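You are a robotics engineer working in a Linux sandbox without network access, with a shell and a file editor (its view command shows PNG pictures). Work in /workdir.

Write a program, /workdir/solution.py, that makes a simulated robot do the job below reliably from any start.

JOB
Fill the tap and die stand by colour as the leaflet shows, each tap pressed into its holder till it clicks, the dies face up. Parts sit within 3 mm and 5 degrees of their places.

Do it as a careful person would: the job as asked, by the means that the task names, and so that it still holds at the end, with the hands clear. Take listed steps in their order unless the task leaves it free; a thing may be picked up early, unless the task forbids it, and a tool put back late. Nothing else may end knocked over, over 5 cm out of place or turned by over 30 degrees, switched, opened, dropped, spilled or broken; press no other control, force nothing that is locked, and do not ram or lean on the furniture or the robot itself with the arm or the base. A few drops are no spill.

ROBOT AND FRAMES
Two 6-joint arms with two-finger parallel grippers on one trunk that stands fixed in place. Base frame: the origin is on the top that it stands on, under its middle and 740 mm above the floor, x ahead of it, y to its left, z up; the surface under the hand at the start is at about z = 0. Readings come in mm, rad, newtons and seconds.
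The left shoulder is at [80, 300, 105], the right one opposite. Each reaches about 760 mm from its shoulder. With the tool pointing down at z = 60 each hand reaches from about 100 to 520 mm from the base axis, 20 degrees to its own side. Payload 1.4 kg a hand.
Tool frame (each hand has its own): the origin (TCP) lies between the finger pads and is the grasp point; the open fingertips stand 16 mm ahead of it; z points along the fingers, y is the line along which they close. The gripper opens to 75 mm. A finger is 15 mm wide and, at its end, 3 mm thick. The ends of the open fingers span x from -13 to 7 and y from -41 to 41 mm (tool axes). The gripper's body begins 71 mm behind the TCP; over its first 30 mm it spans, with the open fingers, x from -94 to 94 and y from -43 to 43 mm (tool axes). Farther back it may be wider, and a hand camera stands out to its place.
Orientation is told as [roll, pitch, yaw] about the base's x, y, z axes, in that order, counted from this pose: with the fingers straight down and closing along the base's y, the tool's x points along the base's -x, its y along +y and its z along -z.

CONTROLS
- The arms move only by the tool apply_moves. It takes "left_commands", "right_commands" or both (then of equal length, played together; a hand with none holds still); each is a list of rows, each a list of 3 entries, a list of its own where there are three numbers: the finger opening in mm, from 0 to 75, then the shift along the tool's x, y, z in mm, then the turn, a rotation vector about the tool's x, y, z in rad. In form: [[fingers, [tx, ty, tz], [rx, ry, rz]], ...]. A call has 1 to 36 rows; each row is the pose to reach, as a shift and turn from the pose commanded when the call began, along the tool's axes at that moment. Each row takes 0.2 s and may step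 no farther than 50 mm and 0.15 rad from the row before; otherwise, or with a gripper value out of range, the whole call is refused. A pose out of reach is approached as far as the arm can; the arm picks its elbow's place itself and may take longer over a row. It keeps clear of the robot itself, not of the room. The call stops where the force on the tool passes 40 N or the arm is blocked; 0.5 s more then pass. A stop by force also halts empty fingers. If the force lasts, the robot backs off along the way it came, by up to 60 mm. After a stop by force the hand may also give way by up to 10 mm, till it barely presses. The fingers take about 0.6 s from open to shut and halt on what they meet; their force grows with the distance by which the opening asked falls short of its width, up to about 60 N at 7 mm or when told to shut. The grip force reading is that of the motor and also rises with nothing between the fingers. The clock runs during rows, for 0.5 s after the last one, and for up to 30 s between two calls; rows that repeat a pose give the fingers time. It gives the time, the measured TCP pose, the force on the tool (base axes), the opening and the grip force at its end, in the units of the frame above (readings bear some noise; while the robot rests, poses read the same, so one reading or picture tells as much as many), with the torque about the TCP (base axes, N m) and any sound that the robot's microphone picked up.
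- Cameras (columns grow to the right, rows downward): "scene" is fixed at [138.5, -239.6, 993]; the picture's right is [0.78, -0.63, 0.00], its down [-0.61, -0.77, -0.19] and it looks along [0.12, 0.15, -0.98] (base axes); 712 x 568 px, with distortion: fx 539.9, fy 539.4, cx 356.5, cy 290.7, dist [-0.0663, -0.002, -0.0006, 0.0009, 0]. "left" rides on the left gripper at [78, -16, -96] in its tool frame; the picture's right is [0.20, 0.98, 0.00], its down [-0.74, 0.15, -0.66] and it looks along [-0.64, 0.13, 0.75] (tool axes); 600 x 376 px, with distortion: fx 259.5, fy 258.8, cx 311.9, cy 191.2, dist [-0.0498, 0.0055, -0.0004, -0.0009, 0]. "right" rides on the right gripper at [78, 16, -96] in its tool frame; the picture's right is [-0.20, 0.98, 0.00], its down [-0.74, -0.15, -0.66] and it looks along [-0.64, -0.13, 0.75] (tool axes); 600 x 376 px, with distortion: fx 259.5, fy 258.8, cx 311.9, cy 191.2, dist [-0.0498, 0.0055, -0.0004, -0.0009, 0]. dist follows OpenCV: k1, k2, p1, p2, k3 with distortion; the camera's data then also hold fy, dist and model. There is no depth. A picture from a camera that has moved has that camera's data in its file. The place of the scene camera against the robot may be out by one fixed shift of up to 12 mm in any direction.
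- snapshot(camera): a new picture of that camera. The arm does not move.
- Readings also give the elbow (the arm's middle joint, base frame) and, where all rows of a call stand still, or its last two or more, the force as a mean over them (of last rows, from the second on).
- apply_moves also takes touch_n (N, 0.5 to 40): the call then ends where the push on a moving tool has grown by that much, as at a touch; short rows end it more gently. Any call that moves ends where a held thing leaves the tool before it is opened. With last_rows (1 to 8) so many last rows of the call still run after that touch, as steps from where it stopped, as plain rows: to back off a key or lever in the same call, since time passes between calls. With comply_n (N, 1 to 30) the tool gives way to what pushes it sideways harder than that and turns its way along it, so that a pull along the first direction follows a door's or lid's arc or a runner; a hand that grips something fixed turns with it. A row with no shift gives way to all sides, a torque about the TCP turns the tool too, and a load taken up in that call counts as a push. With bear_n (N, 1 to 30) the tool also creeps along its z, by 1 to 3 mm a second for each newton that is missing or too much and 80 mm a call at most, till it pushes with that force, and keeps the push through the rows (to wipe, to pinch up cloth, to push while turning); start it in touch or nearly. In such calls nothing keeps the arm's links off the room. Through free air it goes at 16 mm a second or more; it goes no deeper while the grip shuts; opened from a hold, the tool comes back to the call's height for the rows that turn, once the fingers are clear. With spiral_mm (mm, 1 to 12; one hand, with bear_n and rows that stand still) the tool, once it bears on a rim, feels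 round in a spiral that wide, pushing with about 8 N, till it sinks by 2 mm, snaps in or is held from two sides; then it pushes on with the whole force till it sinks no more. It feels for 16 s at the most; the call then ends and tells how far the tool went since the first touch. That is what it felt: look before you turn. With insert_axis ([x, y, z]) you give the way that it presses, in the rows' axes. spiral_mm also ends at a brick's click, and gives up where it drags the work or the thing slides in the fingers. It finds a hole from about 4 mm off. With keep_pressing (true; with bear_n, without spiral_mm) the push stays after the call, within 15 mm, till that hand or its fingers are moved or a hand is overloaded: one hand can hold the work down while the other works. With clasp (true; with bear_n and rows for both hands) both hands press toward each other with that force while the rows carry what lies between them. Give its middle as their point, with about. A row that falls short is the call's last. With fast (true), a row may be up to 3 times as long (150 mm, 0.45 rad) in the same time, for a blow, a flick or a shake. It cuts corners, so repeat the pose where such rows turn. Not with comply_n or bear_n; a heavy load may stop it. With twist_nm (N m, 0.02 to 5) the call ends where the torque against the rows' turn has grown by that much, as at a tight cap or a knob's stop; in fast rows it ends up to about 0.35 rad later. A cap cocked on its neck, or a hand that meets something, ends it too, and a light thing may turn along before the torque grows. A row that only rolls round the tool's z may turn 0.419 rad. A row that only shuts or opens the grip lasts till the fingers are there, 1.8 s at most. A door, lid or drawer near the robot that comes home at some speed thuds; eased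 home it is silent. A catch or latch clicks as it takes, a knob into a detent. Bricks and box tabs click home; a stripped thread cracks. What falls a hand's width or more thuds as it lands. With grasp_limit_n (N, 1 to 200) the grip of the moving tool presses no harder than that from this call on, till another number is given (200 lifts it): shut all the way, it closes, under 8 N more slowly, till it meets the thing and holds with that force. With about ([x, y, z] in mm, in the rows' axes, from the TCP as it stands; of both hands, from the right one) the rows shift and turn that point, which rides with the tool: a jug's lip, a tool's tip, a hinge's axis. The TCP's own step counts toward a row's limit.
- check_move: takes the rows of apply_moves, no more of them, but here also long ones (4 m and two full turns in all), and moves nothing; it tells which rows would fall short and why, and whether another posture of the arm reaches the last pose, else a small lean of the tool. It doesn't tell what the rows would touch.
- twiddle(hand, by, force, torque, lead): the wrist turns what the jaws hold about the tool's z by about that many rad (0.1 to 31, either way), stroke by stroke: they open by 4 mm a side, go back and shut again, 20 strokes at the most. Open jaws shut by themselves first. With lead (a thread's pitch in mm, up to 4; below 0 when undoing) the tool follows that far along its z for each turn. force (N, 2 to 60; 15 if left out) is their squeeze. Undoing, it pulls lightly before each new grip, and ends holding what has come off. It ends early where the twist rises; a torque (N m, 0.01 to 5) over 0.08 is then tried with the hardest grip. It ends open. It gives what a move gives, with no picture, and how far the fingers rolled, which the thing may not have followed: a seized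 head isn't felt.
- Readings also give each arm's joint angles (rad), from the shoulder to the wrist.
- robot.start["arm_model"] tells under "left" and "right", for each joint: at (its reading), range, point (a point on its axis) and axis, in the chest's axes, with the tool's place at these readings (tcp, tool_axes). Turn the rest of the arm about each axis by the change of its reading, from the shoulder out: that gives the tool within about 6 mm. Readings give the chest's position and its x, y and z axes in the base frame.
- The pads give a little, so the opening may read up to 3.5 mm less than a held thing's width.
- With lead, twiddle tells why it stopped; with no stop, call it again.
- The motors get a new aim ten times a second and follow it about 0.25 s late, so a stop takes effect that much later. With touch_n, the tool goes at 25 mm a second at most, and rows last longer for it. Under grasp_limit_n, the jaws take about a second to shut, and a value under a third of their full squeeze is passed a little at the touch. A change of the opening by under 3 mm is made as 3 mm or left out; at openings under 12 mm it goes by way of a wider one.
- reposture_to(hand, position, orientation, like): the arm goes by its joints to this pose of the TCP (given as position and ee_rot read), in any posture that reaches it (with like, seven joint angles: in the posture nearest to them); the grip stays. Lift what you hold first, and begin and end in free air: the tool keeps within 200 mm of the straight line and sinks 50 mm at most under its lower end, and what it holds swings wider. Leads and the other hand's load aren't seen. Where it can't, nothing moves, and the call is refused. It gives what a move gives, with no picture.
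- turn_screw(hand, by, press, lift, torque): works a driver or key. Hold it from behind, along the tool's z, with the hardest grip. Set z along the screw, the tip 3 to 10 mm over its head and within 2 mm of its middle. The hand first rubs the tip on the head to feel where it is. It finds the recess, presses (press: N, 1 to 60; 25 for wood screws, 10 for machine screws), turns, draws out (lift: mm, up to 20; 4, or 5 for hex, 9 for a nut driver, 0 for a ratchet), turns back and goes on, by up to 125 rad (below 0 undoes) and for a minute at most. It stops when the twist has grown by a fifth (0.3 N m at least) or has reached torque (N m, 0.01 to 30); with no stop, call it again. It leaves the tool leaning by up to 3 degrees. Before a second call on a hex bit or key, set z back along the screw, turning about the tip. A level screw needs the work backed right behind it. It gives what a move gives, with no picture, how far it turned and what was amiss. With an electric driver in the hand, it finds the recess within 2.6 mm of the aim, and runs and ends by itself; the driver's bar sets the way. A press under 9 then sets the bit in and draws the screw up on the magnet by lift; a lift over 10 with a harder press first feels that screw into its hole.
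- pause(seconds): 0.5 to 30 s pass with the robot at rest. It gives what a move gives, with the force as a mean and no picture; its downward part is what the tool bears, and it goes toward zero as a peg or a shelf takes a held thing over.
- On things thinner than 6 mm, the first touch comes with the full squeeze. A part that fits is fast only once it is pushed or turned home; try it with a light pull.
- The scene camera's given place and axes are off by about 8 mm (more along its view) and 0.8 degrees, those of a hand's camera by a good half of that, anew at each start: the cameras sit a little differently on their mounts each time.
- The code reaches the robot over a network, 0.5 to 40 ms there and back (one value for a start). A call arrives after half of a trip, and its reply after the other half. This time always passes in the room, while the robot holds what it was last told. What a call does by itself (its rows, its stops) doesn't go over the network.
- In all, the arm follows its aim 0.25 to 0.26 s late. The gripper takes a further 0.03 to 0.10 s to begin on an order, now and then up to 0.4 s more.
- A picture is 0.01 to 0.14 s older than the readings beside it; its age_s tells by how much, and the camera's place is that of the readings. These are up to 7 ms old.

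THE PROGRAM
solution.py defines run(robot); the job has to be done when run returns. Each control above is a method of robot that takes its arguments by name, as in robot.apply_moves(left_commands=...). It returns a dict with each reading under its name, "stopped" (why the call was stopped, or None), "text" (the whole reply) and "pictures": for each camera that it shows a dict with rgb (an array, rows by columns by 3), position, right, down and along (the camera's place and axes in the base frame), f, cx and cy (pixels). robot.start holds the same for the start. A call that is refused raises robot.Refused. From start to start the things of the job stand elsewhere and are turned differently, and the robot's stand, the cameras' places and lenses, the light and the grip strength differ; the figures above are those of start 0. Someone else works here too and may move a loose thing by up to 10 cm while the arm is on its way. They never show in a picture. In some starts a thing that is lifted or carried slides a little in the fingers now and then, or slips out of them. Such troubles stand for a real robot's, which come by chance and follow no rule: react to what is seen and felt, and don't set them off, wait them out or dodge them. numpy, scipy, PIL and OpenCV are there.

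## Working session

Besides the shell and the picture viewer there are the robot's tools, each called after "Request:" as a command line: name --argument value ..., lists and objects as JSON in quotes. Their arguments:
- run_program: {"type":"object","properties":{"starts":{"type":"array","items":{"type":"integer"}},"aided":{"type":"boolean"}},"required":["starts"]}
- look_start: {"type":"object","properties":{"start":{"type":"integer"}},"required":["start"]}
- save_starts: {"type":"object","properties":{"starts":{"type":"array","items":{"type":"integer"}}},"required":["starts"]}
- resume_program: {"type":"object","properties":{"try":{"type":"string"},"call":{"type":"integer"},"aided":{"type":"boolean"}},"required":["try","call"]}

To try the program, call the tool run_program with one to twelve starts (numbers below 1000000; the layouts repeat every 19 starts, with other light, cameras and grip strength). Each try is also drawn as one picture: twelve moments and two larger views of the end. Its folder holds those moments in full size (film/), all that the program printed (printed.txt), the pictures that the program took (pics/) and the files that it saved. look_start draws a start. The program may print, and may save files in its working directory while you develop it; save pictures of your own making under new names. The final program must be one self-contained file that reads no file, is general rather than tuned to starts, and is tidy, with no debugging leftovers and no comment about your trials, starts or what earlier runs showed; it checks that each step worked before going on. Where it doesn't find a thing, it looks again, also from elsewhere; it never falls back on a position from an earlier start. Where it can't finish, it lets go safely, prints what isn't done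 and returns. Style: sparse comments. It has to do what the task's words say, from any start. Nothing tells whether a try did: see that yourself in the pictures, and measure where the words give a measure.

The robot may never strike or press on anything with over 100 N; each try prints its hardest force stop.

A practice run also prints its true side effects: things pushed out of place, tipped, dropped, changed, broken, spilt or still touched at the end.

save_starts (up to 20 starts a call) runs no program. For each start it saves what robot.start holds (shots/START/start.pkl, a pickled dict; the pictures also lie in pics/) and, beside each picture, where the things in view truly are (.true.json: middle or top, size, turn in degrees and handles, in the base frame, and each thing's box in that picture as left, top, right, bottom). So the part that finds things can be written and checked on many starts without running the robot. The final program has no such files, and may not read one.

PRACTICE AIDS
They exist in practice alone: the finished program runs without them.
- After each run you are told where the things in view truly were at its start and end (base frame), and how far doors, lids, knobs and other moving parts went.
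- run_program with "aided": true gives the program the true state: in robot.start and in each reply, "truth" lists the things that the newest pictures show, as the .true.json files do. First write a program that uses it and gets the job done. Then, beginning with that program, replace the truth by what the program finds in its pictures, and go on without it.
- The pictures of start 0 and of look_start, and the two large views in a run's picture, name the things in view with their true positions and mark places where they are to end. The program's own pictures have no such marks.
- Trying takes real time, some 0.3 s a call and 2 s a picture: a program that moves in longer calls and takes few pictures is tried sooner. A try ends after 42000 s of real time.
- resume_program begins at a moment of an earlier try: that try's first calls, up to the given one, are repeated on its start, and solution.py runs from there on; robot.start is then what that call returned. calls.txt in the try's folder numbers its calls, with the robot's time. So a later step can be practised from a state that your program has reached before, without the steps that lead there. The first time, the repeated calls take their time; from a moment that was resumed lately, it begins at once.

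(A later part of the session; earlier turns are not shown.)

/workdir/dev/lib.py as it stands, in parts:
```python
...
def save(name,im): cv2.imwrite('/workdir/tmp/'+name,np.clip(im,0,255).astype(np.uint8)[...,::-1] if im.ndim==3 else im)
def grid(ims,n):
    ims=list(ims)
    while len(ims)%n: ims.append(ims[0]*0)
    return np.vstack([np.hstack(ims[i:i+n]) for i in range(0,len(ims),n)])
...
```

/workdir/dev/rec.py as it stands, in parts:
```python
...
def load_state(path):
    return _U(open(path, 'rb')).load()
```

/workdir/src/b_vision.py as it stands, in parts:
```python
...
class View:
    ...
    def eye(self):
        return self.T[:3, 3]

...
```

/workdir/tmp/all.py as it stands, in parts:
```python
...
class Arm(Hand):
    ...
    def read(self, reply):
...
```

```bash
cd /workdir && cat src/g_job.py
```

```text
# ---------------------------------------------------------------- the job

class Job:
    # Aims at a seat, ahead of and beside the camera's view, to be tried in turn.
    OFFSETS = ((0, 0), (0, 0), (-1.5, 0), (1.5, 0), (0, 1.5), (0, -1.5), (-3, 0), (3, 0))

    def __init__(self, robot):
        self.bench = Bench(robot)
        self.planner = Planner(self.bench)
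        self.arm = self.held = self.witness = None
        self.done, self.aims = set(), dict.fromkeys(self.bench.shapes, 0)

    def other(self, arm):
        return self.bench.arms[arm is self.bench.arms[0]]

    def travel(self, arm, T):
        goal = arm.chain.ik(T)
        corners = None if goal is None else self.planner.route(arm, goal, arm.gap, self.held if arm is self.arm else None)
        if corners is None:
            raise Snag("no clear way")
        arm.run(corners)

    def park(self, arm):
        if norm(arm.parking[:3, 3] - arm.T[:3, 3]) > 30:
            with contextlib.suppress(Snag):
                self.travel(arm, arm.parking)

    def visit(self, arm, poses):
        """Takes an empty hand to the first of some poses that it can get to."""
        for T in itertools.islice(poses, 3):
            corners = self.planner.route(arm, arm.chain.ik(T), 75)
            if corners is not None:
                arm.opening = 75
                arm.run(corners)
                return True
        return False

    # ------------------------------------------------------------ seeing

    def spot(self, arm, shape, reach):
        """Where a hand's camera sees a part that should be at its known place."""
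        bench = self.bench
        view, T = bench.look(arm), bench.things[shape].T
        fit = bench.match(view, shape, T, reach, bench.leeway(shape, T))
        say("  spot", round(fit.support, 2), round(fit.count), fit.T[:3, 3] - T[:3, 3])  #D
        show(view, [(shape, fit.T)], "spot")  #D
        if not bench.sure(fit):
            return None
        if norm(fit.T[:2, 3] - T[:2, 3]) > 5:
            bench.things[shape] = Thing(shape, shifted(fit.T, UP * (T[2, 3] - fit.T[2, 3])))
        return fit.T

    def search(self, shape):
        """Looks for a part round the place where it was last, then over the whole bench."""
        bench, views = self.bench, []
        near = bench.last_seen.get(shape, bench.stand.T[:3, 3]) * (1, 1, 0)
        grid = np.mgrid[120:600:190, -600:450:190, 0:1].reshape(3, -1).T.astype(float)
        points = [near, near] + sorted(grid[bench.ground.near_bare(grid)], key=lambda p: norm(p - near))
        for i, point in enumerate(points):
            arms = sorted(bench.arms, key=lambda arm: norm(point[:2] - arm.chain.base))
            for arm in arms[::-1] if i == 1 else arms:
                self.park(self.other(arm))
                if self.visit(arm, self.planner.vantages(arm, point, (65, 55, 75, 45), (270, 330))):
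                    views += [bench.look(arm)] + ([bench.picture()] if i % 4 == 1 else [])
                    if bench.discover(views[-5:], shape):
                        say("  found", bench.things[shape].T[:3, 3], bench.log)  #D
                        return True
                    break
        return False

    def in_hand(self, view):
        """The held part's pose; it can only shift and turn in the plane of the pads."""
        arm, (shape, held) = self.arm, self.held
        G = arm.T @ pose(None, PAD)

        def fit(T, shift, turn):
            S = np.kron(np.eye(2), T[:3, :3].T) @ rigid_sensitivity(G, T[:3, 3])
            # A holder's black stub is left out, as it merges with the hole behind it.
            sleeve = [(Plinth, T @ flat(0, 0, -8))] * isinstance(shape, Holder)
            return Fit(view, shape, T, S @ np.diag(np.square([0.01, turn, 0.01, shift, 0.5, shift])) @ S.T, sleeve, (4, 3, 2))

        best = stayed = fit(arm.T @ held, 0.8, 0.012)
        if stayed.support < 0.85:
            for turn in (0, 0.12, -0.12, 0.25, -0.25, 0.4, -0.4):
                T = G @ pose(rot([0, turn, 0])) @ inv(G) @ arm.T @ held
                slid = fit(best_shift(view, shape, T, disc(12, 1.0)[:, [0, 2, 1]] @ G[:3, :3].T), 3, 0.08)
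                if slid.count > max(best.count, 1.15 * stayed.count + 3) and slid.support > 0.66 and self.bench.sure(slid):
                    best = slid
        D = inv(arm.T) @ best.T  #D
        say("  in hand" if best is stayed else "  SLID", round(best.support, 2), round(best.count), D[:3, 3] - held[:3, 3], rotvec(D[:3, :3] @ held[:3, :3].T) * 1e3)  #D
        if best is not stayed:
            self.held = shape, inv(arm.T) @ best.T
        return inv(arm.T) @ best.T if self.bench.sure(best) else held

    def sight_seat(self):
        """From one picture: the middle of the seat's rim, and the held part's pose."""
        bench, arm, shape = self.bench, self.arm, self.held[0]
        view = bench.look(arm, self.held)
        held = self.in_hand(view)
        carried = [(shape, arm.T @ held)]
        fit = bench.match(view, bench.stand.shape, bench.stand.T, 0, [0.005] * 3 + [2, 2, 1.5], bench.others(None) + carried)
        stand = fit.T if fit.support > 0.6 and fit.count > 15 else bench.stand.T
        rim = at(stand, shape.place + UP * shape.depth)
        items = [(bench.stand.shape, stand)]  #D
        say("  stand", round(fit.support, 2), round(fit.count), rim - at(bench.stand.T, shape.place + UP * shape.depth))  #D
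        if isinstance(shape, Tap):
            holder = bench.shapes[4 + shape.colour]
            seat = stand @ flat(*holder.place)
            fit = bench.match(view, holder, seat, 0, (0.01, 0.01, 0.01, 0.8, 0.8, 0.4), bench.others(holder) + carried)
            say("  holder", round(fit.support, 2), round(fit.count), at(fit.T, UP * holder.height) - rim)  #D
            seat = fit.T if bench.sure(fit) else seat
            items.append((holder, seat))  #D
            rim = at(seat, UP * holder.height)
            if self.witness:
                held = self.second_sight(holder, seat, held, view.eye)
        show(view, [(shape, arm.T @ held)] + items, "seat")  #D
        compare(shape, arm.T @ held, rim)  #D
        return rim, held

    def second_sight(self, holder, seat, held, eye):
        """The other hand's camera tells what the carrying hand's cannot: how far away the tap is from it."""
        bench, shape, T = self.bench, self.held[0], self.arm.T @ held
        view = bench.picture(self.witness)
        fit = bench.match(view, holder, seat, 6, (0.003, 0.003, 0.003, 3, 3, 2), bench.others(holder) + [(shape, T)])
        say("  witness holder", round(fit.support, 2), round(fit.count), fit.T[:3, 3] - seat[:3, 3])  #D
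        if not bench.sure(fit):
            return held
        view.T = shifted(view.T, seat[:3, 3] - fit.T[:3, 3])
        ring = UP * shape.ring
        ray, across = unit(at(T, ring) - eye), self.arm.T[:3, 1]
        axes = T[:3, :3].T @ np.c_[ray, across]
        S = np.c_[np.r_[0, 0, 0, 3 * axes[:, 0]], 0.02 * np.r_[axes[:, 1], cross(ring, axes[:, 1])]]
        start = best_shift(view, shape, T, np.linspace(-7, 7, 15)[:, None] * ray, bench.others(shape))
        fit = Fit(view, shape, start, S @ S.T + np.diag(np.square([0.002] * 3 + [0.1, 0.1, 0.6])), bench.others(shape), (3, 2, 2))
        say("  witness tap", round(fit.support, 2), round(fit.count), fit.T[:3, 3] - T[:3, 3])  #D
        show(view, [(shape, fit.T), (holder, seat)], "witness")  #D
        if fit.support < 0.5 or fit.count < 10:
            return held
        shift = ray * ((at(fit.T, ring) - at(T, ring)) @ ray)
        return inv(self.arm.T) @ shifted(fit.T, at(T, ring) + shift - at(fit.T, ring))

    def seated(self, view, shape):
        """Whether a picture shows a part in its place; None where it cannot tell."""
        bench = self.bench
        fit = bench.match(view, bench.stand.shape, bench.stand.T, 0, [0.005] * 3 + [2, 2, 1.5])
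        home = (fit.T if fit.support > 0.6 and fit.count > 15 else bench.stand.T) @ flat(*shape.place)
        lean = 0.05 if isinstance(shape, Die) else 0.015
        fit = bench.match(view, shape, home, 3, (lean, lean, 0.005, 1.5, 1.5, 1.5))
        aside, tilt = norm(cross(fit.T[:3, 3] - home[:3, 3], unit(view.eye - home[:3, 3]))), angle(fit.T[:3, 2], home[:3, 2])
        say("  seated?", shape.name, round(fit.support, 2), round(fit.count), round(fit.shown, 2), round(aside, 1), round(tilt, 1))  #D
        show(view, [(shape, fit.T)], "seated")  #D
        if fit.shown < 0.3:
            return None
        return bool(fit.support > 0.45 and aside < (3 if isinstance(shape, Tap) else 2.2) and tilt < 3.2)

    def verify(self, arm, shape):
        """Whether a part sits in its place; a doubtful picture is outvoted by two others."""
        votes = [self.seated(self.bench.look(arm), shape)]
        for turns in ((0, 20, -20), (45, -45, 30, -30, 0)):
            if votes == [True] or votes.count(False) == 2:
                break
            middle = at(self.bench.home(shape), UP * shape.height / 2)
            if self.visit(arm, self.planner.vantages(arm, middle, (45, 55, 38), (180, 220, 270), turns)):
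                votes.append(self.seated(self.bench.look(arm), shape))
        if votes.count(True) > votes.count(False):
            self.done.add(shape)
            self.bench.things[shape] = Thing(shape, self.bench.home(shape))
        else:
            self.done.discard(shape)
            self.bench.forget(shape)

    def inspect(self):
        """Looks the filled stand over, and goes close to any part that does not show in its place."""
        bench, unseen = self.bench, set(self.done)
        arm = min(bench.arms, key=lambda arm: norm(bench.stand.T[:2, 3] - arm.chain.base))
        self.park(self.other(arm))
        for y in (70, -70):
            if self.visit(arm, self.planner.vantages(arm, at(bench.stand.T, (20, y, 40)), (42, 50, 58), (230, 270, 310))):
                view = bench.look(arm)
                unseen = {shape for shape in unseen if not self.seated(view, shape)}
        for shape in sorted(unseen, key=bench.shapes.index):
            self.verify(arm, shape)

    # ------------------------------------------------------------ handling

    def pick(self, shape, move):
        bench, arm = self.bench, move.arm
        self.park(self.other(arm))
        arm.opening = opening(shape)
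        try:
            self.travel(arm, backed(move.grasp, Planner.APPROACH))
        except Snag:
            self.planner.failed.append(move.grasp)
            raise
        T = self.spot(arm, shape, 20)
        if T is None:
            bench.forget(shape)
            self.planner.failed.append(move.grasp)
        if T is None or norm((move.grasp @ move.held - T)[:2, 3]) > 8:
            raise Snag("the part is not where it was")
        try:
            T = self.close_on(shape, move, T)
        except Snag:
            self.planner.failed.append(move.grasp)
            self.withdraw(arm, shape)
            raise
        held = inv(arm.T) @ T
        point = at(inv(held), PAD) * UP
        R = turn_onto(held[:3, 2], held[:3, 2] * (1, 0, 1)) @ held[:3, :3]
        self.arm, self.held = arm, (shape, pose(R, at(held, point) * (1, 0, 1) - R @ point))
        bench.forget(shape)
        view = bench.look(arm, self.held)
        self.held = shape, self.in_hand(view)
        show(view, [(shape, arm.T @ self.held[1])], "gripped")  #D
        arm.load, arm.clicked = (shape.weight, at(self.held[1], UP * shape.height / 2)), False
        arm.doubt = np.maximum(arm.doubt, 0.4)
        arm.slide(shifted(arm.T, UP * self.planner.lift(shape, T)), 8)

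    def close_on(self, shape, move, T):
        """Brings the fingers round a part by sight and shuts them; gives the part's pose as last seen."""
        arm, planned = move.arm, move.grasp @ move.held

        def grasp():
            R = turn_onto(planned[:3, 2], T[:3, 2]) if lying(T) else np.eye(3)
            R = rot(UP * rotvec(R)[2]) @ move.grasp[:3, :3]
            return pose(R, shape.hold(T, np.arctan2(-R[2, 0], -R[2, 2])) - R @ PAD)

        for turn, back in enumerate((14, 0, 0, 0)):
            if turn < 2:
                arm.slide(backed(grasp(), back))
            if not back:
                arm.settle(PAD, at(grasp(), PAD), 1.6, 1.3)
            seen = self.spot(arm, shape, 6)
            T = T if seen is None else seen
            miss = at(grasp(), PAD) - at(arm.T, PAD)
            say("  at grasp", miss)  #D
            if not back and norm(miss[:2]) < 2.6 + 0.4 * turn and abs(miss[2]) < 1.6 + 0.4 * turn:
                break
        else:
            raise Snag("the fingers do not get round the part")
        if lying(T) and at(grasp(), PAD)[2] < 10:
            arm.dip(PAD, at(grasp(), PAD)[2] - 3)
        arm.grip(0)
        say("  gap", arm.gap, arm.reply[arm.side + "_gripper_force"])  #D
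        if not 2 * (shape.slim if lying(T) else shape.radius) - 4.5 < arm.gap < 2 * shape.radius + 2:
            raise Snag("the grasp missed")
        return T

    def withdraw(self, arm, shape):
        arm.follow([arm.q], free=False)
        arm.grip(opening(shape))
        arm.doubt = np.maximum(arm.doubt, 0.4)
        arm.slide(backed(arm.T, Planner.APPROACH))

    def put(self, target):
        """Carries the held part to a target and lets go; tells whether it should now be in its place."""
        bench, arm, shape, home = self.bench, self.arm, self.held[0], False

        def placing():
            cost, G = self.planner.placing(arm, *self.held, target)
            if not np.isfinite(cost):
                raise Snag("no way to set the part down")
            return G

        self.travel(arm, shifted(placing(), UP * self.planner.lift(shape, target)))
        if bench.on_stand(target[:3, 3]):
            try:
                home = self.insert()
            except Snag:
                home = isinstance(shape, Tap) and arm.clicked
                if not home:
                    raise
        else:
            held = self.held[1]
            self.in_hand(bench.look(arm, self.held))
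            if self.held[1] is not held:
                self.travel(arm, shifted(placing(), UP * Planner.HOVER))
            foot = self.held[1][:3, 3]
            arm.slide(shifted(arm.T, target[:3, 3] + 6 * UP - at(arm.T, foot)))
            for z in (2, 6):
                arm.dip(foot, target[2, 3] - z)
            target = shifted(target, (at(arm.T, foot) - target[:3, 3]) * (1, 1, 0))
        self.held = arm.load = None
        bench.things[shape] = Thing(shape, target)
        self.withdraw(arm, shape)
        return home

    def levelled(self, held, p):
        """The tool's pose, turned as little as need be, that holds the part upright with its foot at p."""
        R = turn_onto(self.arm.T[:3, :3] @ held[:3, 2], UP) @ self.arm.T[:3, :3]
        return pose(R, p - R @ held[:3, 3])

    def align(self, offset):
        """Brings the part's foot just over its seat, by sight."""
        arm = self.arm
        for turn in range(6):
            rim, held = self.sight_seat()
            foot = held[:3, 3]
            along = arm.descent(foot)
            goal = rim + offset + 4.5 * along
            miss, tilt = goal - at(arm.T, foot), angle((arm.T @ held)[:3, 2], UP)
            aside = norm(miss - along * miss[2])
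            say("  miss", miss - along * miss[2], miss[2], "tilt", round(tilt, 1))  #D
            if tilt > 6:
                raise Snag("the part has turned in the fingers")
            if aside < 0.6 + 0.2 * turn and abs(miss[2]) < 3.5 and tilt < 2.5:
                return rim, held
            if norm(miss) > 6 or tilt > 2:
                arm.slide(self.levelled(held, goal + UP))
            arm.settle(foot, goal, 0.5, 2.5, along)
        raise Snag("the part cannot be brought over its seat")

    def call_witness(self):
        """Brings the other hand's camera to see the held tap from the side."""
        other, own = self.other(self.arm), unit((self.arm.T @ self.arm.mount)[:2, 2])
        poses = self.planner.vantages(other, self.bench.home(self.held[0])[:3, 3] + UP * 45, (38, 48, 30), (250, 300, 370, 450))
        if self.visit(other, (T for T in poses if abs(unit((T @ other.mount)[:2, 2]) @ own) < 0.8)):
            self.witness = other

    def dismiss_witness(self):
        self.witness = None
        self.park(self.other(self.arm))

    def insert(self):
        """Sets the held part into its seat; tells whether it is home, which a tap held aslant is not yet."""
        arm, shape = self.arm, self.held[0]
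        ahead = unit((arm.T @ arm.mount)[:3, 2] * (1, 1, 0))
        for attempt in range(len(self.OFFSETS)):
            if isinstance(shape, Tap) and not self.witness:
                self.call_witness()
            forward, sideways = self.OFFSETS[self.aims[shape] % len(self.OFFSETS)]
            self.aims[shape] += 1
            rim, held = self.align((forward * ahead + sideways * cross(UP, ahead)) * (0.6 if isinstance(shape, Die) else 1))
            foot = held[:3, 3]
            if isinstance(shape, Die):
                if self.nest(rim, held, attempt >= 2):
                    return True
            elif self.enter(rim, foot) and self.sink(rim, held):
                if isinstance(shape, Holder) or held[2, 2] > -0.8:
                    return isinstance(shape, Holder) or arm.clicked
                if self.click(foot):
                    return True
            arm.follow([arm.q], free=False)
            arm.slide(shifted(arm.T, UP * (rim[2] + 7 - at(arm.T, foot)[2])))
        raise Snag("the part does not go in")

    def nest(self, rim, held, anyway):
        """Lowers a die till it is felt to be in its pocket; where the fingertips would hide that, only till it touches."""
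        arm, foot = self.arm, held[:3, 3]
        room = at(arm.T, PAD)[2] - toe(np.arctan2(-held[0, 2], -held[2, 2])) - at(arm.T, foot)[2]
        for z in (-5, -9, -12):
            arm.dip(foot, rim[2] + z)
            off = at(arm.T, foot) - rim
            say("  lower", z, off, room)  #D
            if off[2] < 1 and (anyway or room < 3.2) or z < -5 and off[2] < -2.2:
                return True
            if norm(off[:2]) > 3.5:
                break
        return False

    def enter(self, rim, foot):
        """Lowers a holder or tap, and tells whether it went past the rim."""
        arm = self.arm
        for z in (-5, -9, -12):
            arm.dip(foot, rim[2] + z)
            say("  lower", z, at(arm.T, foot) - rim)  #D
            if z < -5 and at(arm.T, foot)[2] < rim[2] - 4.5:
                return True
        arm.press(foot, 0, 7)
        say("  nudge", at(arm.T, foot) - rim)  #D
        return at(arm.T, foot)[2] < rim[2] - 5.5

    def sink(self, rim, held):
        """Leads a holder or tap down its hole, and tells whether it got deep enough."""
        arm, foot = self.arm, held[:3, 3]
        self.dismiss_witness()
        for depth in (12, 19, 24, 24):
            arm.slide(self.levelled(held, rim - UP * depth), 4, free=False)
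            say("  sink", depth, at(arm.T, foot) - rim, arm.reply[arm.side + "_force"], arm.clicked)  #D
            if depth > 20 and at(arm.T, foot)[2] < rim[2] - 16:
                return True
        return arm.clicked

    def click(self, point):
        """Presses ever harder until the tap is heard to click."""
        arm, force = self.arm, 0
        while force < 36 and not arm.clicked:
            arm.press(point, force, max(force + 4.4, 10))
            force = max(force + 4.4, 10)
            say("  press", force, at(arm.T, point), arm.reply[arm.side + "_force"], arm.clicked)  #D
        if force:
            arm.press(point, force, 0)
        self.in_hand(self.bench.picture(arm))  #D
        return arm.clicked

    # ------------------------------------------------------------ the order of work

    def recover(self):
        """Notes a part that has slipped out, or lifts a held one out of contact."""
        arm = self.arm
        if self.held and arm.gap < 3:
            self.bench.last_seen[self.held[0]] = at(arm.T, self.held[1][:3, 3])
            self.held = self.witness = arm.load = None
        elif self.held:
            self.dismiss_witness()
            with contextlib.suppress(Snag):
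                arm.slide(shifted(arm.T, UP * np.clip(70 - at(arm.T, self.held[1][:3, 3])[2], 0, 25)), 8)

    def fill(self, shape, dearest):
        """Brings one part to its place in as many moves as it takes, unless the next move costs too much."""
        bench, target, snags = self.bench, None, 0
        for attempt in range(12):
            try:
                if not self.held:
                    if shape in self.done or attempt > 8 or shape not in bench.things and not self.search(shape):
                        return
                    bench.explain()
                    move = self.planner.choose(shape)
                    if move.cost >= dearest:
                        return
                    say(shape.name, move.arm.side, describe(move.grasp), round(move.cost, 1), move.target[:3, 3])  #D
                    target, snags = move.target, 0
                    self.pick(shape, move)
                elif snags > 2:
                    target = self.planner.spare(self.arm, *self.held)
                home = target is not None and self.put(target)
                truth(shape)  #D
                if home:
                    self.verify(self.arm, shape)
            except Snag as snag:
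                say("SNAG", snag)  #D
                truth(shape)  #D
                snags += 1
                self.recover()

    def work(self):
        bench = self.bench
        if not any(bench.survey() for _ in range(2)):
            return
        dies, holders, taps = bench.shapes[:4], bench.shapes[4:8], bench.shapes[8:]
        for _ in range(2):
            # Awkward parts wait till their neighbours of the same step are out of the way.
            for shapes, dearest in itertools.product((dies, holders, taps), (12, np.inf)):
                for shape in shapes:
                    if shape not in self.done and (shape not in taps or holders[shape.colour] in self.done):
                        save_state(self)  #D
                        self.fill(shape, dearest)
                    if self.held:
                        return
            self.inspect()
            if len(self.done) == len(bench.shapes):
                return

    def finish(self):
        """Lowers and lets go of anything still held, and takes both hands clear."""
        arm = self.arm
        if self.held:
            with contextlib.suppress(Snag):
                foot = self.held[1][:3, 3]
                arm.dip(foot, Stand.height * self.bench.on_stand(at(arm.T, foot)))
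            shape, self.held, arm.load = self.held[0], None, None
            with contextlib.suppress(Snag):
                self.withdraw(arm, shape)
        for arm in self.bench.arms * 2 if self.bench.stand else ():
            self.park(arm)
        left = [shape.name for shape in self.bench.shapes if shape not in self.done]
        print("Not done: " + ", ".join(left) if left else "All dies, holders and taps are in place.")


def run(robot):
    job = Job(robot)
    try:
        with contextlib.suppress(Snag):
            job.work()
    finally:
        job.finish()
```

```bash
cd /workdir && cat src/d_space.py src/f_plan.py
```

```text
# ---------------------------------------------------------------- free space

class Ground:
    """Heights of whatever stands about unrecognised, from where pictures show bare bench."""
    CELL, TALL = 5.0, 400.0

    def __init__(self):
        self.grid = np.stack(np.meshgrid(np.arange(-60, 780, self.CELL), np.arange(-780, 660, self.CELL), indexing="ij"), -1)
        self.top, self.field = np.full(self.grid.shape[:2], self.TALL), None

    def carve(self, view):
        bare = cv2.morphologyEx((view.maps[TABLE] > 0.6).astype(np.uint8) & view.open, cv2.MORPH_OPEN, np.ones((5, 5), np.uint8))
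        bare = cv2.erode(bare, np.ones((3, 3), np.uint8))
        for z in range(0, 150, 10):
            i, j = np.nonzero(self.top > z)
            P = np.c_[self.grid[i, j], np.full(len(i), z)]
            uv, d = view.project(P), P - view.eye
            ahead, far = d @ view.T[:3, 2], np.linalg.norm(d, axis=1)
            ok = view.sees(uv) & (ahead > 0.55 * far) & (-d[:, 2] > 0.35 * far) & (view.focal[0] > 0.42 * ahead)
            ok[ok] = bare[tuple(uv[ok].round().astype(int).T[::-1])] > 0
            self.top[i[ok], j[ok]] = z
        self.field = None

    def explain(self, T, half, rounding, height=0):
        """Clears the footprint of something that is known by its shape."""
        inside = norm(np.maximum(np.abs((self.grid - T[:2, 3]) @ T[:2, :2]) - half, 0)) < rounding
        self.top[inside] = np.minimum(self.top[inside], height)
        self.field = None

    def near_bare(self, P, reach=35):
        far = ndimage.distance_transform_edt(ndimage.grey_closing(self.top, 3) > 0) * self.CELL
        return ndimage.map_coordinates(far, np.moveaxis((P[..., :2] - self.grid[0, 0]) / self.CELL, -1, 0), order=0, mode="nearest") < reach

    def distance(self, P):
        if self.field is None:
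            top = ndimage.grey_closing(ndimage.grey_opening(self.top, 2), 3)
            # The tall things ahead are the leaflets, which lean back.
            for i in np.nonzero(self.grid[:, 0, 0] > 400)[0]:
                top[i] = np.where(top[i] < self.TALL, top[i], np.minimum(np.maximum(top[i - 1], 15) + 2.3 * self.CELL, top[i]))
            levels = np.arange(0, 300, self.CELL)
            self.field = (ndimage.distance_transform_edt(levels >= top[..., None]) * self.CELL - self.CELL / 2).astype(np.float32)
        index = np.moveaxis((P - (*self.grid[0, 0], 0)) / self.CELL, -1, 0)
        return ndimage.map_coordinates(self.field, index, order=1, mode="nearest")


def box_distance(P, T, half, height):
    d = np.abs(at(inv(T), P) - UP * height / 2) - (*half, height / 2)
    return np.linalg.norm(np.maximum(d, 0), axis=-1) + np.minimum(d.max(-1), 0)


def part_distance(P, shape, T):
    local = at(inv(T), P)
    r, best = np.hypot(local[..., 0], local[..., 1]), np.inf
    for radius, z0, z1 in shape.solids:
        a, b = r - radius, np.abs(local[..., 2] - (z0 + z1) / 2) - (z1 - z0) / 2
        best = np.minimum(best, np.hypot(np.maximum(a, 0), np.maximum(b, 0)) + np.minimum(np.maximum(a, b), 0))
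    return best


def line_distance(P, a, b):
    d = (b - a)[:, None]
    f = np.clip(((P - a[:, None]) * d).sum(-1) / (d * d).sum(-1), 0, 1)
    return np.linalg.norm(P - a[:, None] - f[..., None] * d, axis=-1)


# ---------------------------------------------------------------- planning

class Move:
    """One way to carry a part: the arm, its grasp and the part's pose in the hand, and where the part is put."""

    def __init__(self, cost, arm, grasp, held, target):
        self.cost, self.arm, self.grasp, self.held, self.target = cost, arm, grasp, held, target


def opening(shape):
    return 2 * shape.radius + 18


def backed(T, distance):
    return shifted(T, -distance * T[:3, 2])


class Planner:
    TILTS = np.radians([-42, -37, -30, -20, -10, 0, 10, 20, 27, 32, 36, 40, 44, 48])
    TURNS = np.radians([0] + [s * a for a in range(12, 121, 12) for s in (1, -1)])
    APPROACH, HOVER = 45.0, 14.0

    def __init__(self, bench):
        self.bench, self.random = bench, np.random.default_rng(0)
        self.failed, self.known = [], {}

    def clearance(self, arm, Q, gap, held=None, skip=(), onto=None):
        """For each posture, the distances to things around and to what lies beneath; at a grasp, the other arm is parked."""
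        bench, hand = self.bench, np.s_[:, :-Arm.LINK_BALLS]
        C, r = arm.balls(Q, gap, held)
        near = np.minimum(bench.ground.distance(C), norm(C[..., :2]) - 45 - r)
        for shape, thing in bench.things.items():
            if shape not in skip:
                close = (norm(C[..., :2] - thing.T[:2, 3]) < shape.height + 90) & (C[..., 2] < 240)
                near[close] = np.minimum(near[close], part_distance(C[close], shape, thing.T))
        if bench.rack is not None:
            near = np.minimum(near, box_distance(C, bench.rack, bench.RACK_HALF, bench.RACK_HEIGHT))
        for a, b, radius in arm.bones(Q):
            near[hand] = np.minimum(near[hand], line_distance(C[hand], a, b) - radius + 6)
        for other in bench.arms:
            if other is not arm:
                q = other.chain.ik(other.parking) if onto else other.posture
                centres, radii = other.balls(q[None], 75)
                for p, radius in zip(centres[0, -Arm.UPPER_BALLS:], radii[-Arm.UPPER_BALLS:] + 25):
                    near = np.minimum(near, norm(C - p) - radius)
                near = np.minimum(near, norm(C - at(other.chain.fk(q), (-25, 0, -35))) - 95)
                for a, b, radius in other.bones(q[None]):
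                    near = np.minimum(near, line_distance(C, a, b) - radius)
        table, stand = C[..., 2] + (0 if onto else -30), box_distance(C, bench.stand.T, Stand.half, Stand.height)
        if onto:
            (stand if onto == "stand" else table)[:, :-Arm.BODY_BALLS] += 15
        return (near - r).min(1), (np.minimum(table, stand) - r).min(1)

    def costs(self, arm, lines, gap, skip, onto):
        """What each line of tool poses costs: infinite where it is out of reach or touches something."""
        costs, reached, Q = np.full(len(lines), np.inf), [], []
        for i, line in enumerate(lines):
            postures = list(itertools.takewhile(lambda q: q is not None, map(arm.chain.ik, line)))
            margin = min(map(arm.chain.margin, postures)) if len(postures) == len(line) else 0
            if margin > 0.06:
                q = postures[0]
                swing = (14 if onto == "stand" else 2) * (q[4] - np.pi / 2) ** 2
                costs[i] = 10 * np.exp(-margin / 0.08) + 0.8 * q[5] ** 2 + swing + 10 * np.exp(-q[2] / 0.3)
                reached.append(i)
                Q += postures
        if reached:
            clear = np.minimum(*self.clearance(arm, np.array(Q), gap, None, skip, onto)).reshape(len(reached), -1).min(1)
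            costs[reached] += np.where(clear > 1, 50 * np.exp(-np.maximum(clear, 0) / 5), np.inf)
        return costs

    def lift(self, shape, T):
        """How far a part has to rise to be free of its seat."""
        seated = upright(T) and (self.bench.on_stand(T[:3, 3]) or isinstance(shape, Tap))
        return shape.depth + self.HOVER if seated else self.HOVER

    def line(self, shape, T, G):
        """The tool's poses round a grasp G of a part at T: there, on the way in, and lifted."""
        raised = shifted(G, UP * self.lift(shape, T))
        return [G, raised, backed(G, self.APPROACH / 3), backed(G, self.APPROACH * 2 / 3), backed(G, self.APPROACH)]

    def hidden(self, shape, T, eyes):
        """What it costs that other parts stand between each eye and a part."""
        mark = at(T, UP * shape.mark)
        P, room = mark + (eyes - mark)[:, None] * np.linspace(0.15, 0.85, 12)[:, None], np.full(len(eyes), 100.0)
        for other, where in self.bench.others(shape):
            if norm(where[:2, 3] - mark[:2]) < 150:
                room = np.minimum(room, part_distance(P, other, where).min(1))
        return 4 * ramp(room, 9, 1)

    def best_line(self, arm, shape, T, tool_pose):
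        """The cheapest of the tool's poses at a part, over all headings that its lie allows."""
        onto = "stand" if self.bench.on_stand(T[:3, 3]) else "table"

        def price(yaws):
            poses = [tool_pose(yaw) for yaw in yaws]
            costs = self.costs(arm, [self.line(shape, T, G) for G in poses], opening(shape), [shape], onto)
            costs += self.hidden(shape, T, np.array([(backed(G, back) @ arm.mount)[:3, 3] for G in poses for back in (0, 30)])).reshape(-1, 2).sum(1)
            for G in self.failed:
                costs += [40 * np.exp(-norm(rotvec(G[:3, :3].T @ H[:3, :3])) / 0.2 - norm((G - H)[:3, 3]) / 20) for H in poses]
            return costs.min(), yaws[costs.argmin()]

        if lying(T):
            cost, yaw = price(np.arctan2(T[1, 2], T[0, 2]) + np.array([0, np.pi]))
        else:
            d = T[:2, 3] - arm.chain.base
            cost, yaw = price(np.arctan2(d[1], d[0]) + self.TURNS)
            if 5 < cost < np.inf:
                cost, yaw = price(yaw + np.radians([0, -8, -4, 4, 8]))
        return cost, tool_pose(yaw)

    def grasps(self, arm, shape, T):
        """The best grasp for each tilt."""
        key = arm.side, T.tobytes()
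            self.known[key] = []
            for tilt in self.TILTS if norm(T[:2, 3] - arm.chain.base) < 720 else ():
                p = shape.hold(T, tilt)
                cost, G = self.best_line(arm, shape, T, lambda yaw: pose(tool_rot(yaw, tilt), p) @ pose(None, -PAD))
                if np.isfinite(cost):
                    self.known[key].append((cost + 2 * (tilt - 0.2) ** 2, G))
        return sorted(self.known[key], key=lambda g: g[0])

    def placing(self, arm, shape, held, target):
        """The best tool pose that puts a held part on the target, with the fingers closing level."""
        on_stand, axis = self.bench.on_stand(target[:3, 3]), held[:3, 2]
        tilt = np.arctan2(-axis[0], -axis[2])
        if upright(target) and abs(tilt) > 1.15:
            return np.inf, None
        # On the open bench, a part that is set down a little aslant rights itself.
        lean = (np.clip(tilt, -0.65, 0.8) - tilt) * (upright(target) and not on_stand)
        grip = inv(pose(frame((0, 1, 0), rot([0, lean, 0]) @ axis), held[:3, 3]))

        def tool_pose(yaw):
            return pose(frame((-np.sin(yaw), np.cos(yaw), 0), target[:3, 2]), target[:3, 3] + UP * shape.radius * abs(lean)) @ grip

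        cost, G = self.best_line(arm, shape, target, tool_pose)
        return cost + 500 * lean ** 2 + ((14 if tilt > 0 else 28) * tilt ** 2 + 40 * tilt ** 4) * on_stand, G

    def direct(self, shape, T, target, limit=np.inf):
        best = Move(limit, None, None, None, target)
        for arm in self.bench.arms:
            if norm(target[:2, 3] - arm.chain.base) < 680:
                for cost, G in self.grasps(arm, shape, T):
                    if cost < best.cost:
                        cost += self.placing(arm, shape, inv(G) @ T, target)[0]
                        if cost < best.cost:
                            best = Move(cost, arm, G, inv(G) @ T, target)
        return best

    def free_spots(self, shape, count=6):
        """Clear places on the bench between the arms, where a part can be set down for a new grasp."""
        bench = self.bench
        P = np.mgrid[90:480:15, -330:260:15, 20:21].reshape(3, -1).T.astype(float)
        room = np.minimum(bench.ground.distance(P), box_distance(P, bench.stand.T, Stand.half, Stand.height))
        if bench.rack is not None:
            room = np.minimum(room, box_distance(P, bench.rack, bench.RACK_HALF, bench.RACK_HEIGHT) - 10)
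        for other, T in bench.others(shape):
            room = np.minimum(room, part_distance(P, other, T))
        reach = np.array([norm(P[:, :2] - arm.chain.base) for arm in bench.arms])
        merit = np.minimum(room, 75) - 0.15 * np.maximum(reach - 400, 0).sum(0) - 0.5 * np.maximum(220 - reach, 0).sum(0)
        spots = []
        for p in P[np.argsort(-merit)][np.sort(-merit) < 0][:400]:
            if len(spots) < count and all(norm(p[:2] - s[:2, 3]) > 50 for s in spots):
                spots.append(flat(*p[:2]))
        return [s for s in spots if room[np.argmin(norm(P[:, :2] - s[:2, 3]))] > shape.radius + 12]

    def cheapest(self, shape, T, stations):
        """The best move to any station; these are given with the cost of going on from them."""
        best = Move(np.inf, None, None, None, None)
        for onward, target in sorted(stations, key=lambda s: s[0]):
            if onward + 1 < best.cost:
                move = self.direct(shape, T, target, best.cost - onward)
                if move.arm:
                    best, move.cost = move, move.cost + onward
        return best

    def choose(self, shape):
        """The next move for a part: home if that is safe, else to a place and a lie from which it gets there."""
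        T, stations, self.known = self.bench.things[shape].T, [(0, self.bench.home(shape))], {}
        best = self.cheapest(shape, T, stations)
        if best.cost > 9:
            spots = self.free_spots(shape)
            if not isinstance(shape, Tap):
                stations += [(self.cheapest(shape, spot, stations).cost + 4, spot) for spot in spots]
                best = self.cheapest(shape, T, stations)
            if not upright(T) and best.cost > 25:
                lies = [shape.laid(*spot[:3, 3], yaw, shape.sags[0]) for spot in spots for yaw in np.arange(12) * np.pi / 6]
                nearest = sorted(stations, key=lambda s: s[0])[:3]
                best = self.cheapest(shape, T, stations + [(self.cheapest(shape, lie, nearest).cost + 12, lie) for lie in lies])
        return best

    def spare(self, arm, shape, held):
        """A free place where a held part can be set down."""
        spots = self.free_spots(shape)
        lies = [shape.laid(*spot[:3, 3], yaw, shape.sags[0]) for spot in spots for yaw in np.arange(6) * np.pi / 3]
        return min(spots + lies, key=lambda T: self.placing(arm, shape, held, T)[0] + 100 * lying(T), default=None)

    def vantages(self, arm, point, slopes, distances, turns=(0, 20, -20, 45, -45)):
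        """Clear tool poses from which an arm's camera sees a point."""
        d = point[:2] - arm.chain.base
        for distance, slope, turn in itertools.product(distances, np.radians(slopes), np.radians(turns)):
            heading = np.arctan2(d[1], d[0]) + turn
            R, ray = tool_rot(heading, 1.2 - slope), rot(UP * heading) @ (np.cos(slope), 0, -np.sin(slope))
            T = pose(R, point - distance * ray - R @ arm.mount[:3, 3])
            q = arm.chain.ik(T)
            if arm.chain.margin(q) > 0.1 and np.min(self.clearance(arm, q[None], 75)) > 22:
                yield T

    def route(self, arm, goal, gap, held=None):
        """Corner postures of a clear way to a goal posture, or None."""
        start = arm.posture
        ends = np.array(self.clearance(arm, np.array([start, goal]), gap, held)) - 2
        levers = np.array([420, 420, 330, 230, 190, 100])

        def shortfall(corners):
            lengths = norm(np.diff(corners, axis=0) * levers)
            marks = np.r_[0, np.cumsum(lengths)]
            s = np.linspace(0, marks[-1], int(marks[-1] / 14) + 2)
            Q = np.array([np.interp(s, marks, q) for q in corners.T]).T
            wanted = np.minimum(np.minimum(ends[:, :1] + 0.12 * s, ends[:, 1:] + 0.12 * (marks[-1] - s)), 24)
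            clear = np.array(self.clearance(arm, Q, gap, held))
            return (wanted - clear).max() + 100 * (clear[0].min() < min(3, ends[0].min()))

        best = np.array([start, goal])
        worst = shortfall(best)
        for spread, count in ((0.15, 1), (0.3, 1), (0.2, 2), (0.4, 2), (0.5, 1), (0.6, 2)):
            if worst <= 0:
                break
            f = np.sort(self.random.uniform(-0.1, 1.1, (300, count, 1)).clip(0, 1), 1)
            vias = start + (goal - start) * f + self.random.normal(0, spread, (300, count, 6)) * (0.4, 1, 1, 1, 0.4, 0.6)
            vias = np.clip(vias, arm.chain.limits[:, 0] + 0.1, arm.chain.limits[:, 1] - 0.1)
            roomy = np.minimum(*self.clearance(arm, vias.reshape(-1, 6), gap, held)).reshape(300, -1).min(1) > 20
            ways = [np.vstack([start, via, goal]) for via in vias[roomy]]
            for way in sorted(ways, key=lambda w: norm(np.diff(w, axis=0) * levers).sum())[:40]:
                miss = shortfall(way)
                if miss < worst:
                    best, worst = way, miss
                if worst <= 0:
                    break
        self.worst = worst  #D
        return best[1:] if worst < 14 else None
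```

Request:
resume_program --try "018_start258" --call 344 --aided true

```text
start 258: the program ran to its end; ended at 619 s after 78 calls; force stops 0; side effects: none; picture: runs/019_start258/film.png
truly, at the start (base frame, mm): yellow tap holder middle [254.0, -361.0, 23.0], turned -48.0 degrees; yellow banded die middle [582.0, 79.0, 6.0], turned -24.0 degrees; red tap holder middle [480.0, -307.0, 23.0], turned -113.0 degrees; red banded die middle [302.0, 73.0, 7.0], turned -90.0 degrees; green tap holder middle [343.0, -440.0, 23.0], turned -101.0 degrees; green banded die middle [491.0, 96.0, 9.0], turned -64.0 degrees; blue tap holder middle [488.0, -433.0, 23.0], turned 98.0 degrees; blue banded die middle [155.0, 47.0, 11.0], turned 101.0 degrees; yellow ringed tap middle [402.0, 6.0, 49.0], turned -90.0 degrees; red ringed tap middle [272.0, 6.0, 54.0], turned -90.0 degrees; green ringed tap middle [467.0, 6.0, 61.0], turned -90.0 degrees; blue ringed tap middle [337.0, 6.0, 64.0], turned -90.0 degrees; knurled nut middle [357.0, 338.0, 86.0], turned -90.0 degrees; pipe guide middle [357.0, 383.0, 77.0], turned -90.0 degrees; die head cover middle [357.0, 383.0, 71.0], turned -90.0 degrees; chaser middle [381.0, 407.0, 45.0], turned 45.0 degrees
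truly, at the end (base frame, mm): yellow tap holder middle [407.0, -100.0, 29.0], turned -37.0 degrees; yellow banded die middle [347.0, -100.0, 27.0], turned -6.0 degrees; red tap holder middle [407.0, -165.0, 29.0], turned -176.0 degrees; red banded die middle [347.0, -165.0, 29.0], turned -157.0 degrees; green tap holder middle [407.0, -232.0, 29.0], turned -48.0 degrees; green banded die middle [347.0, -232.0, 31.0], turned 127.0 degrees; blue tap holder middle [407.0, -304.0, 29.0], turned 163.0 degrees; blue banded die middle [347.0, -304.0, 33.0], turned -25.0 degrees; yellow ringed tap middle [407.0, -56.0, 42.0], turned -93.0 degrees; green ringed tap middle [460.0, -30.0, 56.0], turned -90.0 degrees; blue ringed tap middle [355.0, -27.0, 10.0], turned 90.0 degrees; scrap tray middle [357.0, 211.0, 15.0], turned -90.0 degrees; draining block middle [370.0, 9.0, 14.0], turned -90.0 degrees; die head leaflet middle [666.0, 328.0, 133.0], turned -90.0 degrees; tap set leaflet middle [658.0, -190.0, 133.0], turned -96.0 degrees
real time 451
```

```bash
cd /workdir && ls runs/019_start258 runs/019_start258/pics | head -60; cat dev/n.sh; cat dev/rec.py
```

```text
runs/019_start258:
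calls.txt
film
film.png
log.pkl
notes.txt
pics
printed.txt
shown.pkl
solution.py
state_78.pkl

runs/019_start258/pics:
381_right.json
381_right.png
383_right.json
383_right.png
385_right.json
385_right.png
387_right.json
387_right.png
389_right.json
389_right.png
395_right.json
395_right.png
397_right.json
397_right.png
399_right.json
399_right.png
402_right.json
402_right.png
408_right.json
408_right.png
410_right.json
410_right.png
415_right.json
415_right.png
417_right.json
417_right.png
423_right.json
423_right.png
425_right.json
425_right.png
429_right.json
429_right.png
431_right.json
431_right.png
438_right.json
438_right.png
441_left.json
441_left.png
445_right.json
445_right.png
448_left.json
448_left.png
451_right.json
451_right.png
454_left.json
454_left.png
457_right.json
#!/bin/sh
awk -v a=$2 -v b=$3 '$1>=a && $1<=b' /workdir/runs/$1/notes.txt | grep -v -e pulse -e ' stand ' -e 'witness holder' -e ' holder [01]' | sed 's/  */ /g; s/np.float64//g; s/array//g' | cut -c1-${4:-130}


import pickle, time, traceback
np.set_printoptions(precision=1, suppress=True, linewidth=200)
class Recorder:
    def __init__(s, robot):
        s.robot, s.start, s.Refused, s.log = robot, robot.start, robot.Refused, [('start', {}, robot.start)]
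    def __getattr__(s, name):
        def call(**kw):
            r = getattr(s.robot, name)(**kw); s.log.append((name, kw, r)); return r
        return call
    def dump(s):
        pickle.dump(s.log, open('log.pkl', 'wb'))
REC = None; SHOWN = []; NOTES = []; T0 = time.time()
def say(*a):
    NOTES.append('%4d ' % (len(REC.log) - 1 if REC else 0) + ' '.join(str(round(x, 2) if isinstance(x, float) else x) for x in a))
def describe(G):
    return '(yaw %d tilt %d)' % (np.degrees(np.arctan2(-G[0, 1], G[1, 1])), round(np.degrees(np.arctan2(-G[2, 0], -G[2, 2]))))
def truth(shape):
    c, k = shape.name.split(); name = c + {'die': ' banded die', 'holder': ' tap holder', 'tap': ' ringed tap'}[k]
    for t in REC.log[-1][2].get('truth') or []:
        if t['name'] == name: say('  TRUE', name, t['centre'], 'tilt', t['tilt'], t['foot_top_z'])
def remark(r):
    ex = [l for l in r.get('text', '').split('\n') if not l.startswith(('left_', 'right_', 'chest', 'clock', 'head')) and 'joints allow' not in l and l.strip()]
    if REC and len(REC.log) > 1 and (ex or r.get('stopped')): say('REMARK', r.get('stopped'), ex)
def compare(shape, T, rim):
    tr = {t['name']: t for t in REC.log[-1][2].get('truth') or []}
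    c, k = shape.name.split()
    if k == 'tap' and c + ' ringed tap' in tr and c + ' tap holder' in tr:
        say('  ERR', np.array(tr[c + ' ringed tap']['centre']) - tr[c + ' tap holder']['centre'] - UP * 23 - (at(T, UP * shape.height / 2) - rim))
    name = c + {'die': ' banded die', 'holder': ' tap holder'}.get(k, '')
    if name in tr: say('  ERR', np.array(tr[name]['centre']) - at(T, UP * shape.height / 2), 'rim', rim)
def show(view, items, tag):
    SHOWN.append((len(REC.log) - 1, tag, view.T.copy(), [(s.name, T.copy()) for s, T in items]))
def finish():
    REC.dump(); pickle.dump(SHOWN, open('shown.pkl', 'wb')); open('notes.txt', 'w').write('\n'.join(NOTES) + '\n')
    print('real time %.0f' % (time.time() - T0))
class _P(pickle.Pickler):
    def persistent_id(s, o):
        if isinstance(o, type) and globals().get(o.__name__) is o and o.__module__ == Job.__module__: return o.__name__
        if type(o).__name__ == 'Recorder': return 'REC'
class _U(pickle.Unpickler):
    def persistent_load(s, n): return globals()[n]
def save_state(job, folder='.'):
    job.bench.views = None; field, job.bench.ground.field = job.bench.ground.field, None
    _P(open('%s/state_%d.pkl' % (folder, len(REC.log) - 1), 'wb')).dump(job)
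    job.bench.ground.field = field
def load_state(path):
    return _U(open(path, 'rb')).load()
```

View /workdir/runs/019_start258/film.png

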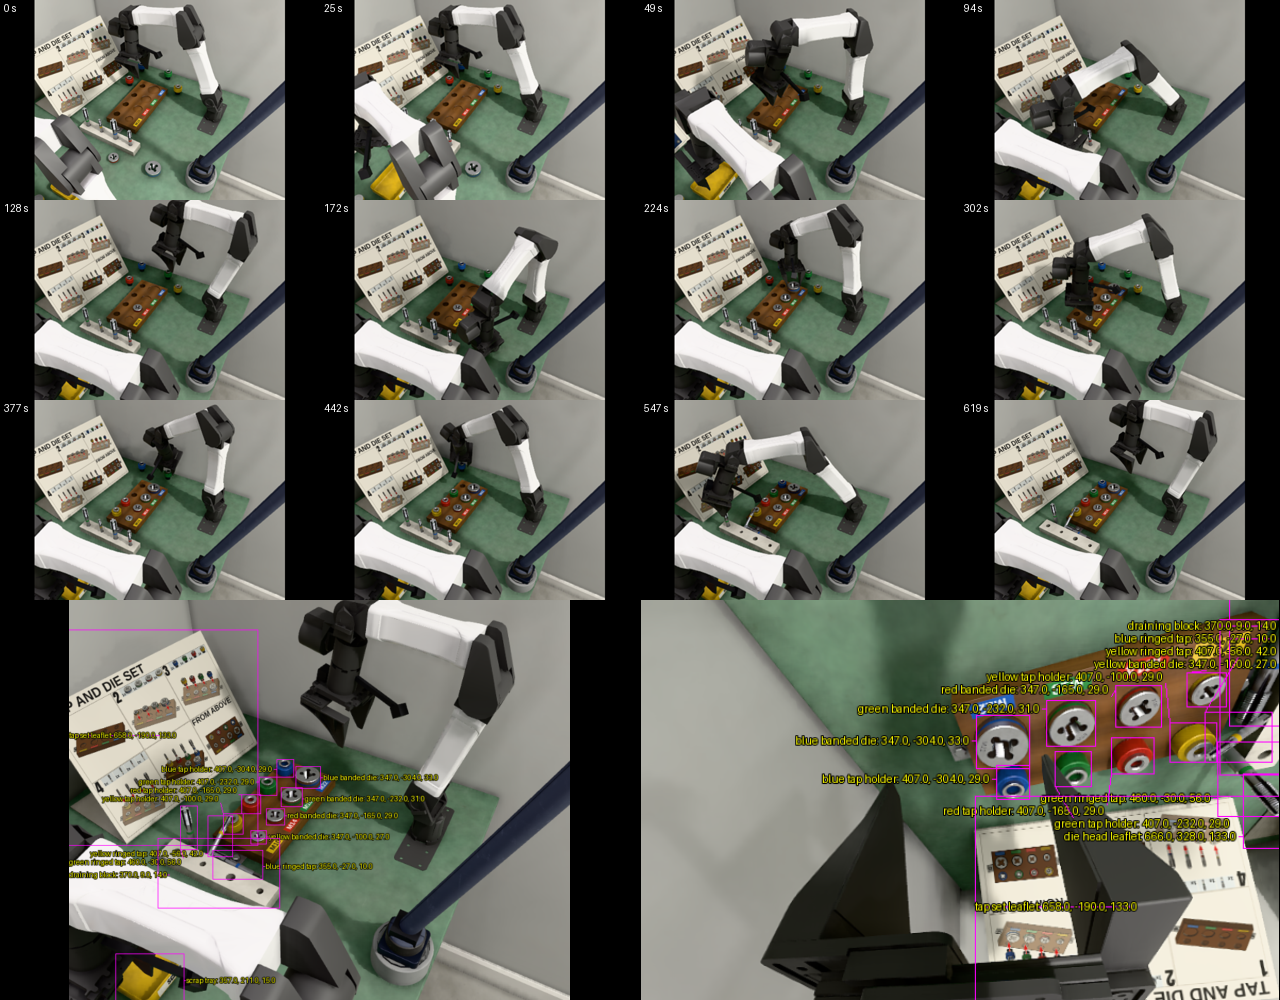

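```bash
cd /workdir && cat runs/019_start258/notes.txt | grep -v pulse | cut -c1-150 | grep -e TRUE -e tap | head -30; cat dev/lib.py; ls runs/019_start258/pics | tail -24 | grep png
```

```text
   0 red tap right (yaw 31 tilt 20) 3.05
  12   TRUE red ringed tap [82.0, 129.0, 7.0] tilt 89 [-3.0, 17.0]
  12 blue tap right (yaw 48 tilt 20) 2.7
  24   TRUE blue ringed tap [355.0, -29.0, 10.0] tilt 88 [-7.0, 27.0]
  24 yellow tap right (yaw 30 tilt 20) 2.97
  39   TRUE yellow ringed tap [407.0, -56.0, 42.0] tilt 65 [19.0, 66.0]
  39 green tap right (yaw 37 tilt 27) 5.68
  52   TRUE green ringed tap [460.0, -30.0, 56.0] tilt 0 [0.0, 112.0]
  78   TRUE blue ringed tap [355.0, -27.0, 10.0] tilt 88 [-7.0, 27.0]
  78   TRUE yellow ringed tap [407.0, -56.0, 42.0] tilt 65 [19.0, 66.0]
  78   TRUE green ringed tap [460.0, -30.0, 56.0] tilt 0 [0.0, 112.0]
import glob,pickle,json,os,sys,time
_src=''.join(open(f).read() for f in sorted(glob.glob('/workdir/src/[a-z]_*.py')))
open('/workdir/tmp/all.py','w').write(_src)
exec(compile(_src,'/workdir/tmp/all.py','exec'))
exec(open('/workdir/dev/rec.py').read())
np.set_printoptions(precision=2,suppress=True,linewidth=170)
def save(name,im): cv2.imwrite('/workdir/tmp/'+name,np.clip(im,0,255).astype(np.uint8)[...,::-1] if im.ndim==3 else im)
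def grid(ims,n):
    ims=list(ims)
    while len(ims)%n: ims.append(ims[0]*0)
    return np.vstack([np.hstack(ims[i:i+n]) for i in range(0,len(ims),n)])
def overlay(view,items,centre=None,w=130,h=110,s=4,others=()):
    if centre is None: x=y=0; w,h=view.size
    else:
        c=view.project(centre); x=int(np.clip(c[0]-w//2,0,view.size[0]-w)); y=int(np.clip(c[1]-h//2,0,view.size[1]-h))
    im=cv2.resize(view.rgb[y:y+h,x:x+w]*(0.6+0.4*view.open[y:y+h,x:x+w,None]).astype(np.float32),None,fx=s,fy=s,interpolation=cv2.INTER_CUBIC).clip(0,255).astype(np.uint8)
    for shape,T in items:
        rows=exposed(view,shape,T,others)[0]
        if not len(rows): continue
        for p in view.project(at(T,rows[:,:3])):
            cv2.circle(im,tuple((((p-[x,y]+.5)*s-.5)*16).astype(int).tolist()),20 if s>1 else 12,(255,0,255),-1,cv2.LINE_AA,4)
    return im[::-1,::-1] if view.size[1]<400 else im
class Replay:
    class Refused(Exception): pass
    def __init__(s,run):
        s.log=pickle.load(open(glob.glob(f'/workdir/runs/{run}/log.pkl')[0],'rb')); s.start=s.log[0][2]; s.i=0
    def __getattr__(s,name):
        def call(**kw):
            s.i+=1; assert s.log[s.i][0]==name,(s.i,name,s.log[s.i][0]); return s.log[s.i][2]
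        return call
TRUTH=pickle.load(open('/workdir/tmp/truth.pkl','rb'))
def tname(shape):
    c,k=shape.name.split(); return c+{'die':' banded die','holder':' tap holder','tap':' ringed tap'}[k]
def topmap(b):
    im=np.repeat(np.clip(255-b.ground.top*1.5,0,255)[...,None],3,2).astype(np.uint8).copy()
    im=cv2.resize(im,None,fx=2,fy=2,interpolation=cv2.INTER_NEAREST)
    for s,t in b.things.items():
        p=((t.T[:2,3]-b.ground.grid[0,0])/2.5).astype(int); cv2.circle(im,(int(p[1]),int(p[0])),int(s.radius/2.5),[(220,200,0),(255,0,0),(0,170,0),(0,0,255)][s.colour],1)
    return im[::-1,::-1]
425_right.png
429_right.png
431_right.png
438_right.png
441_left.png
445_right.png
448_left.png
451_right.png
454_left.png
457_right.png
461_left.png
463_scene.png
```

```bash
cd /workdir && export OMP_NUM_THREADS=1 OPENBLAS_NUM_THREADS=1 && cat > dev/t50.py <<'EOF'
exec(open('/workdir/dev/lib.py').read())
job=load_state(sys.argv[1])
V=job.dev_views
print([(v.source.side if hasattr(v.source,'side') else 'scene', v.eye.round()) for v in V])
ims=[cv2.resize((v.rgb[::-1,::-1] if v.size[1]<400 else v.rgb),(600,376)) for v in V]
save('a.png',grid(ims[:2]+ims[2:4]+ims[6:],2)[:376*3])
EOF
python3 dev/t50.py runs/019_start258/state_78.pkl
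```

```text
[('right', array([194., -79., 243.])), ('left', array([201., 105., 223.])), ('right', array([ 235., -147.,  220.])), ('left', array([251.,  75., 224.])), ('right', array([ 282., -113.,  222.])), ('left', array([288.,  92., 222.])), ('right', array([ 332., -116.,  221.])), ('left', array([312.,  94., 191.])), ('scene', array([-81., 456., 769.]))]
```

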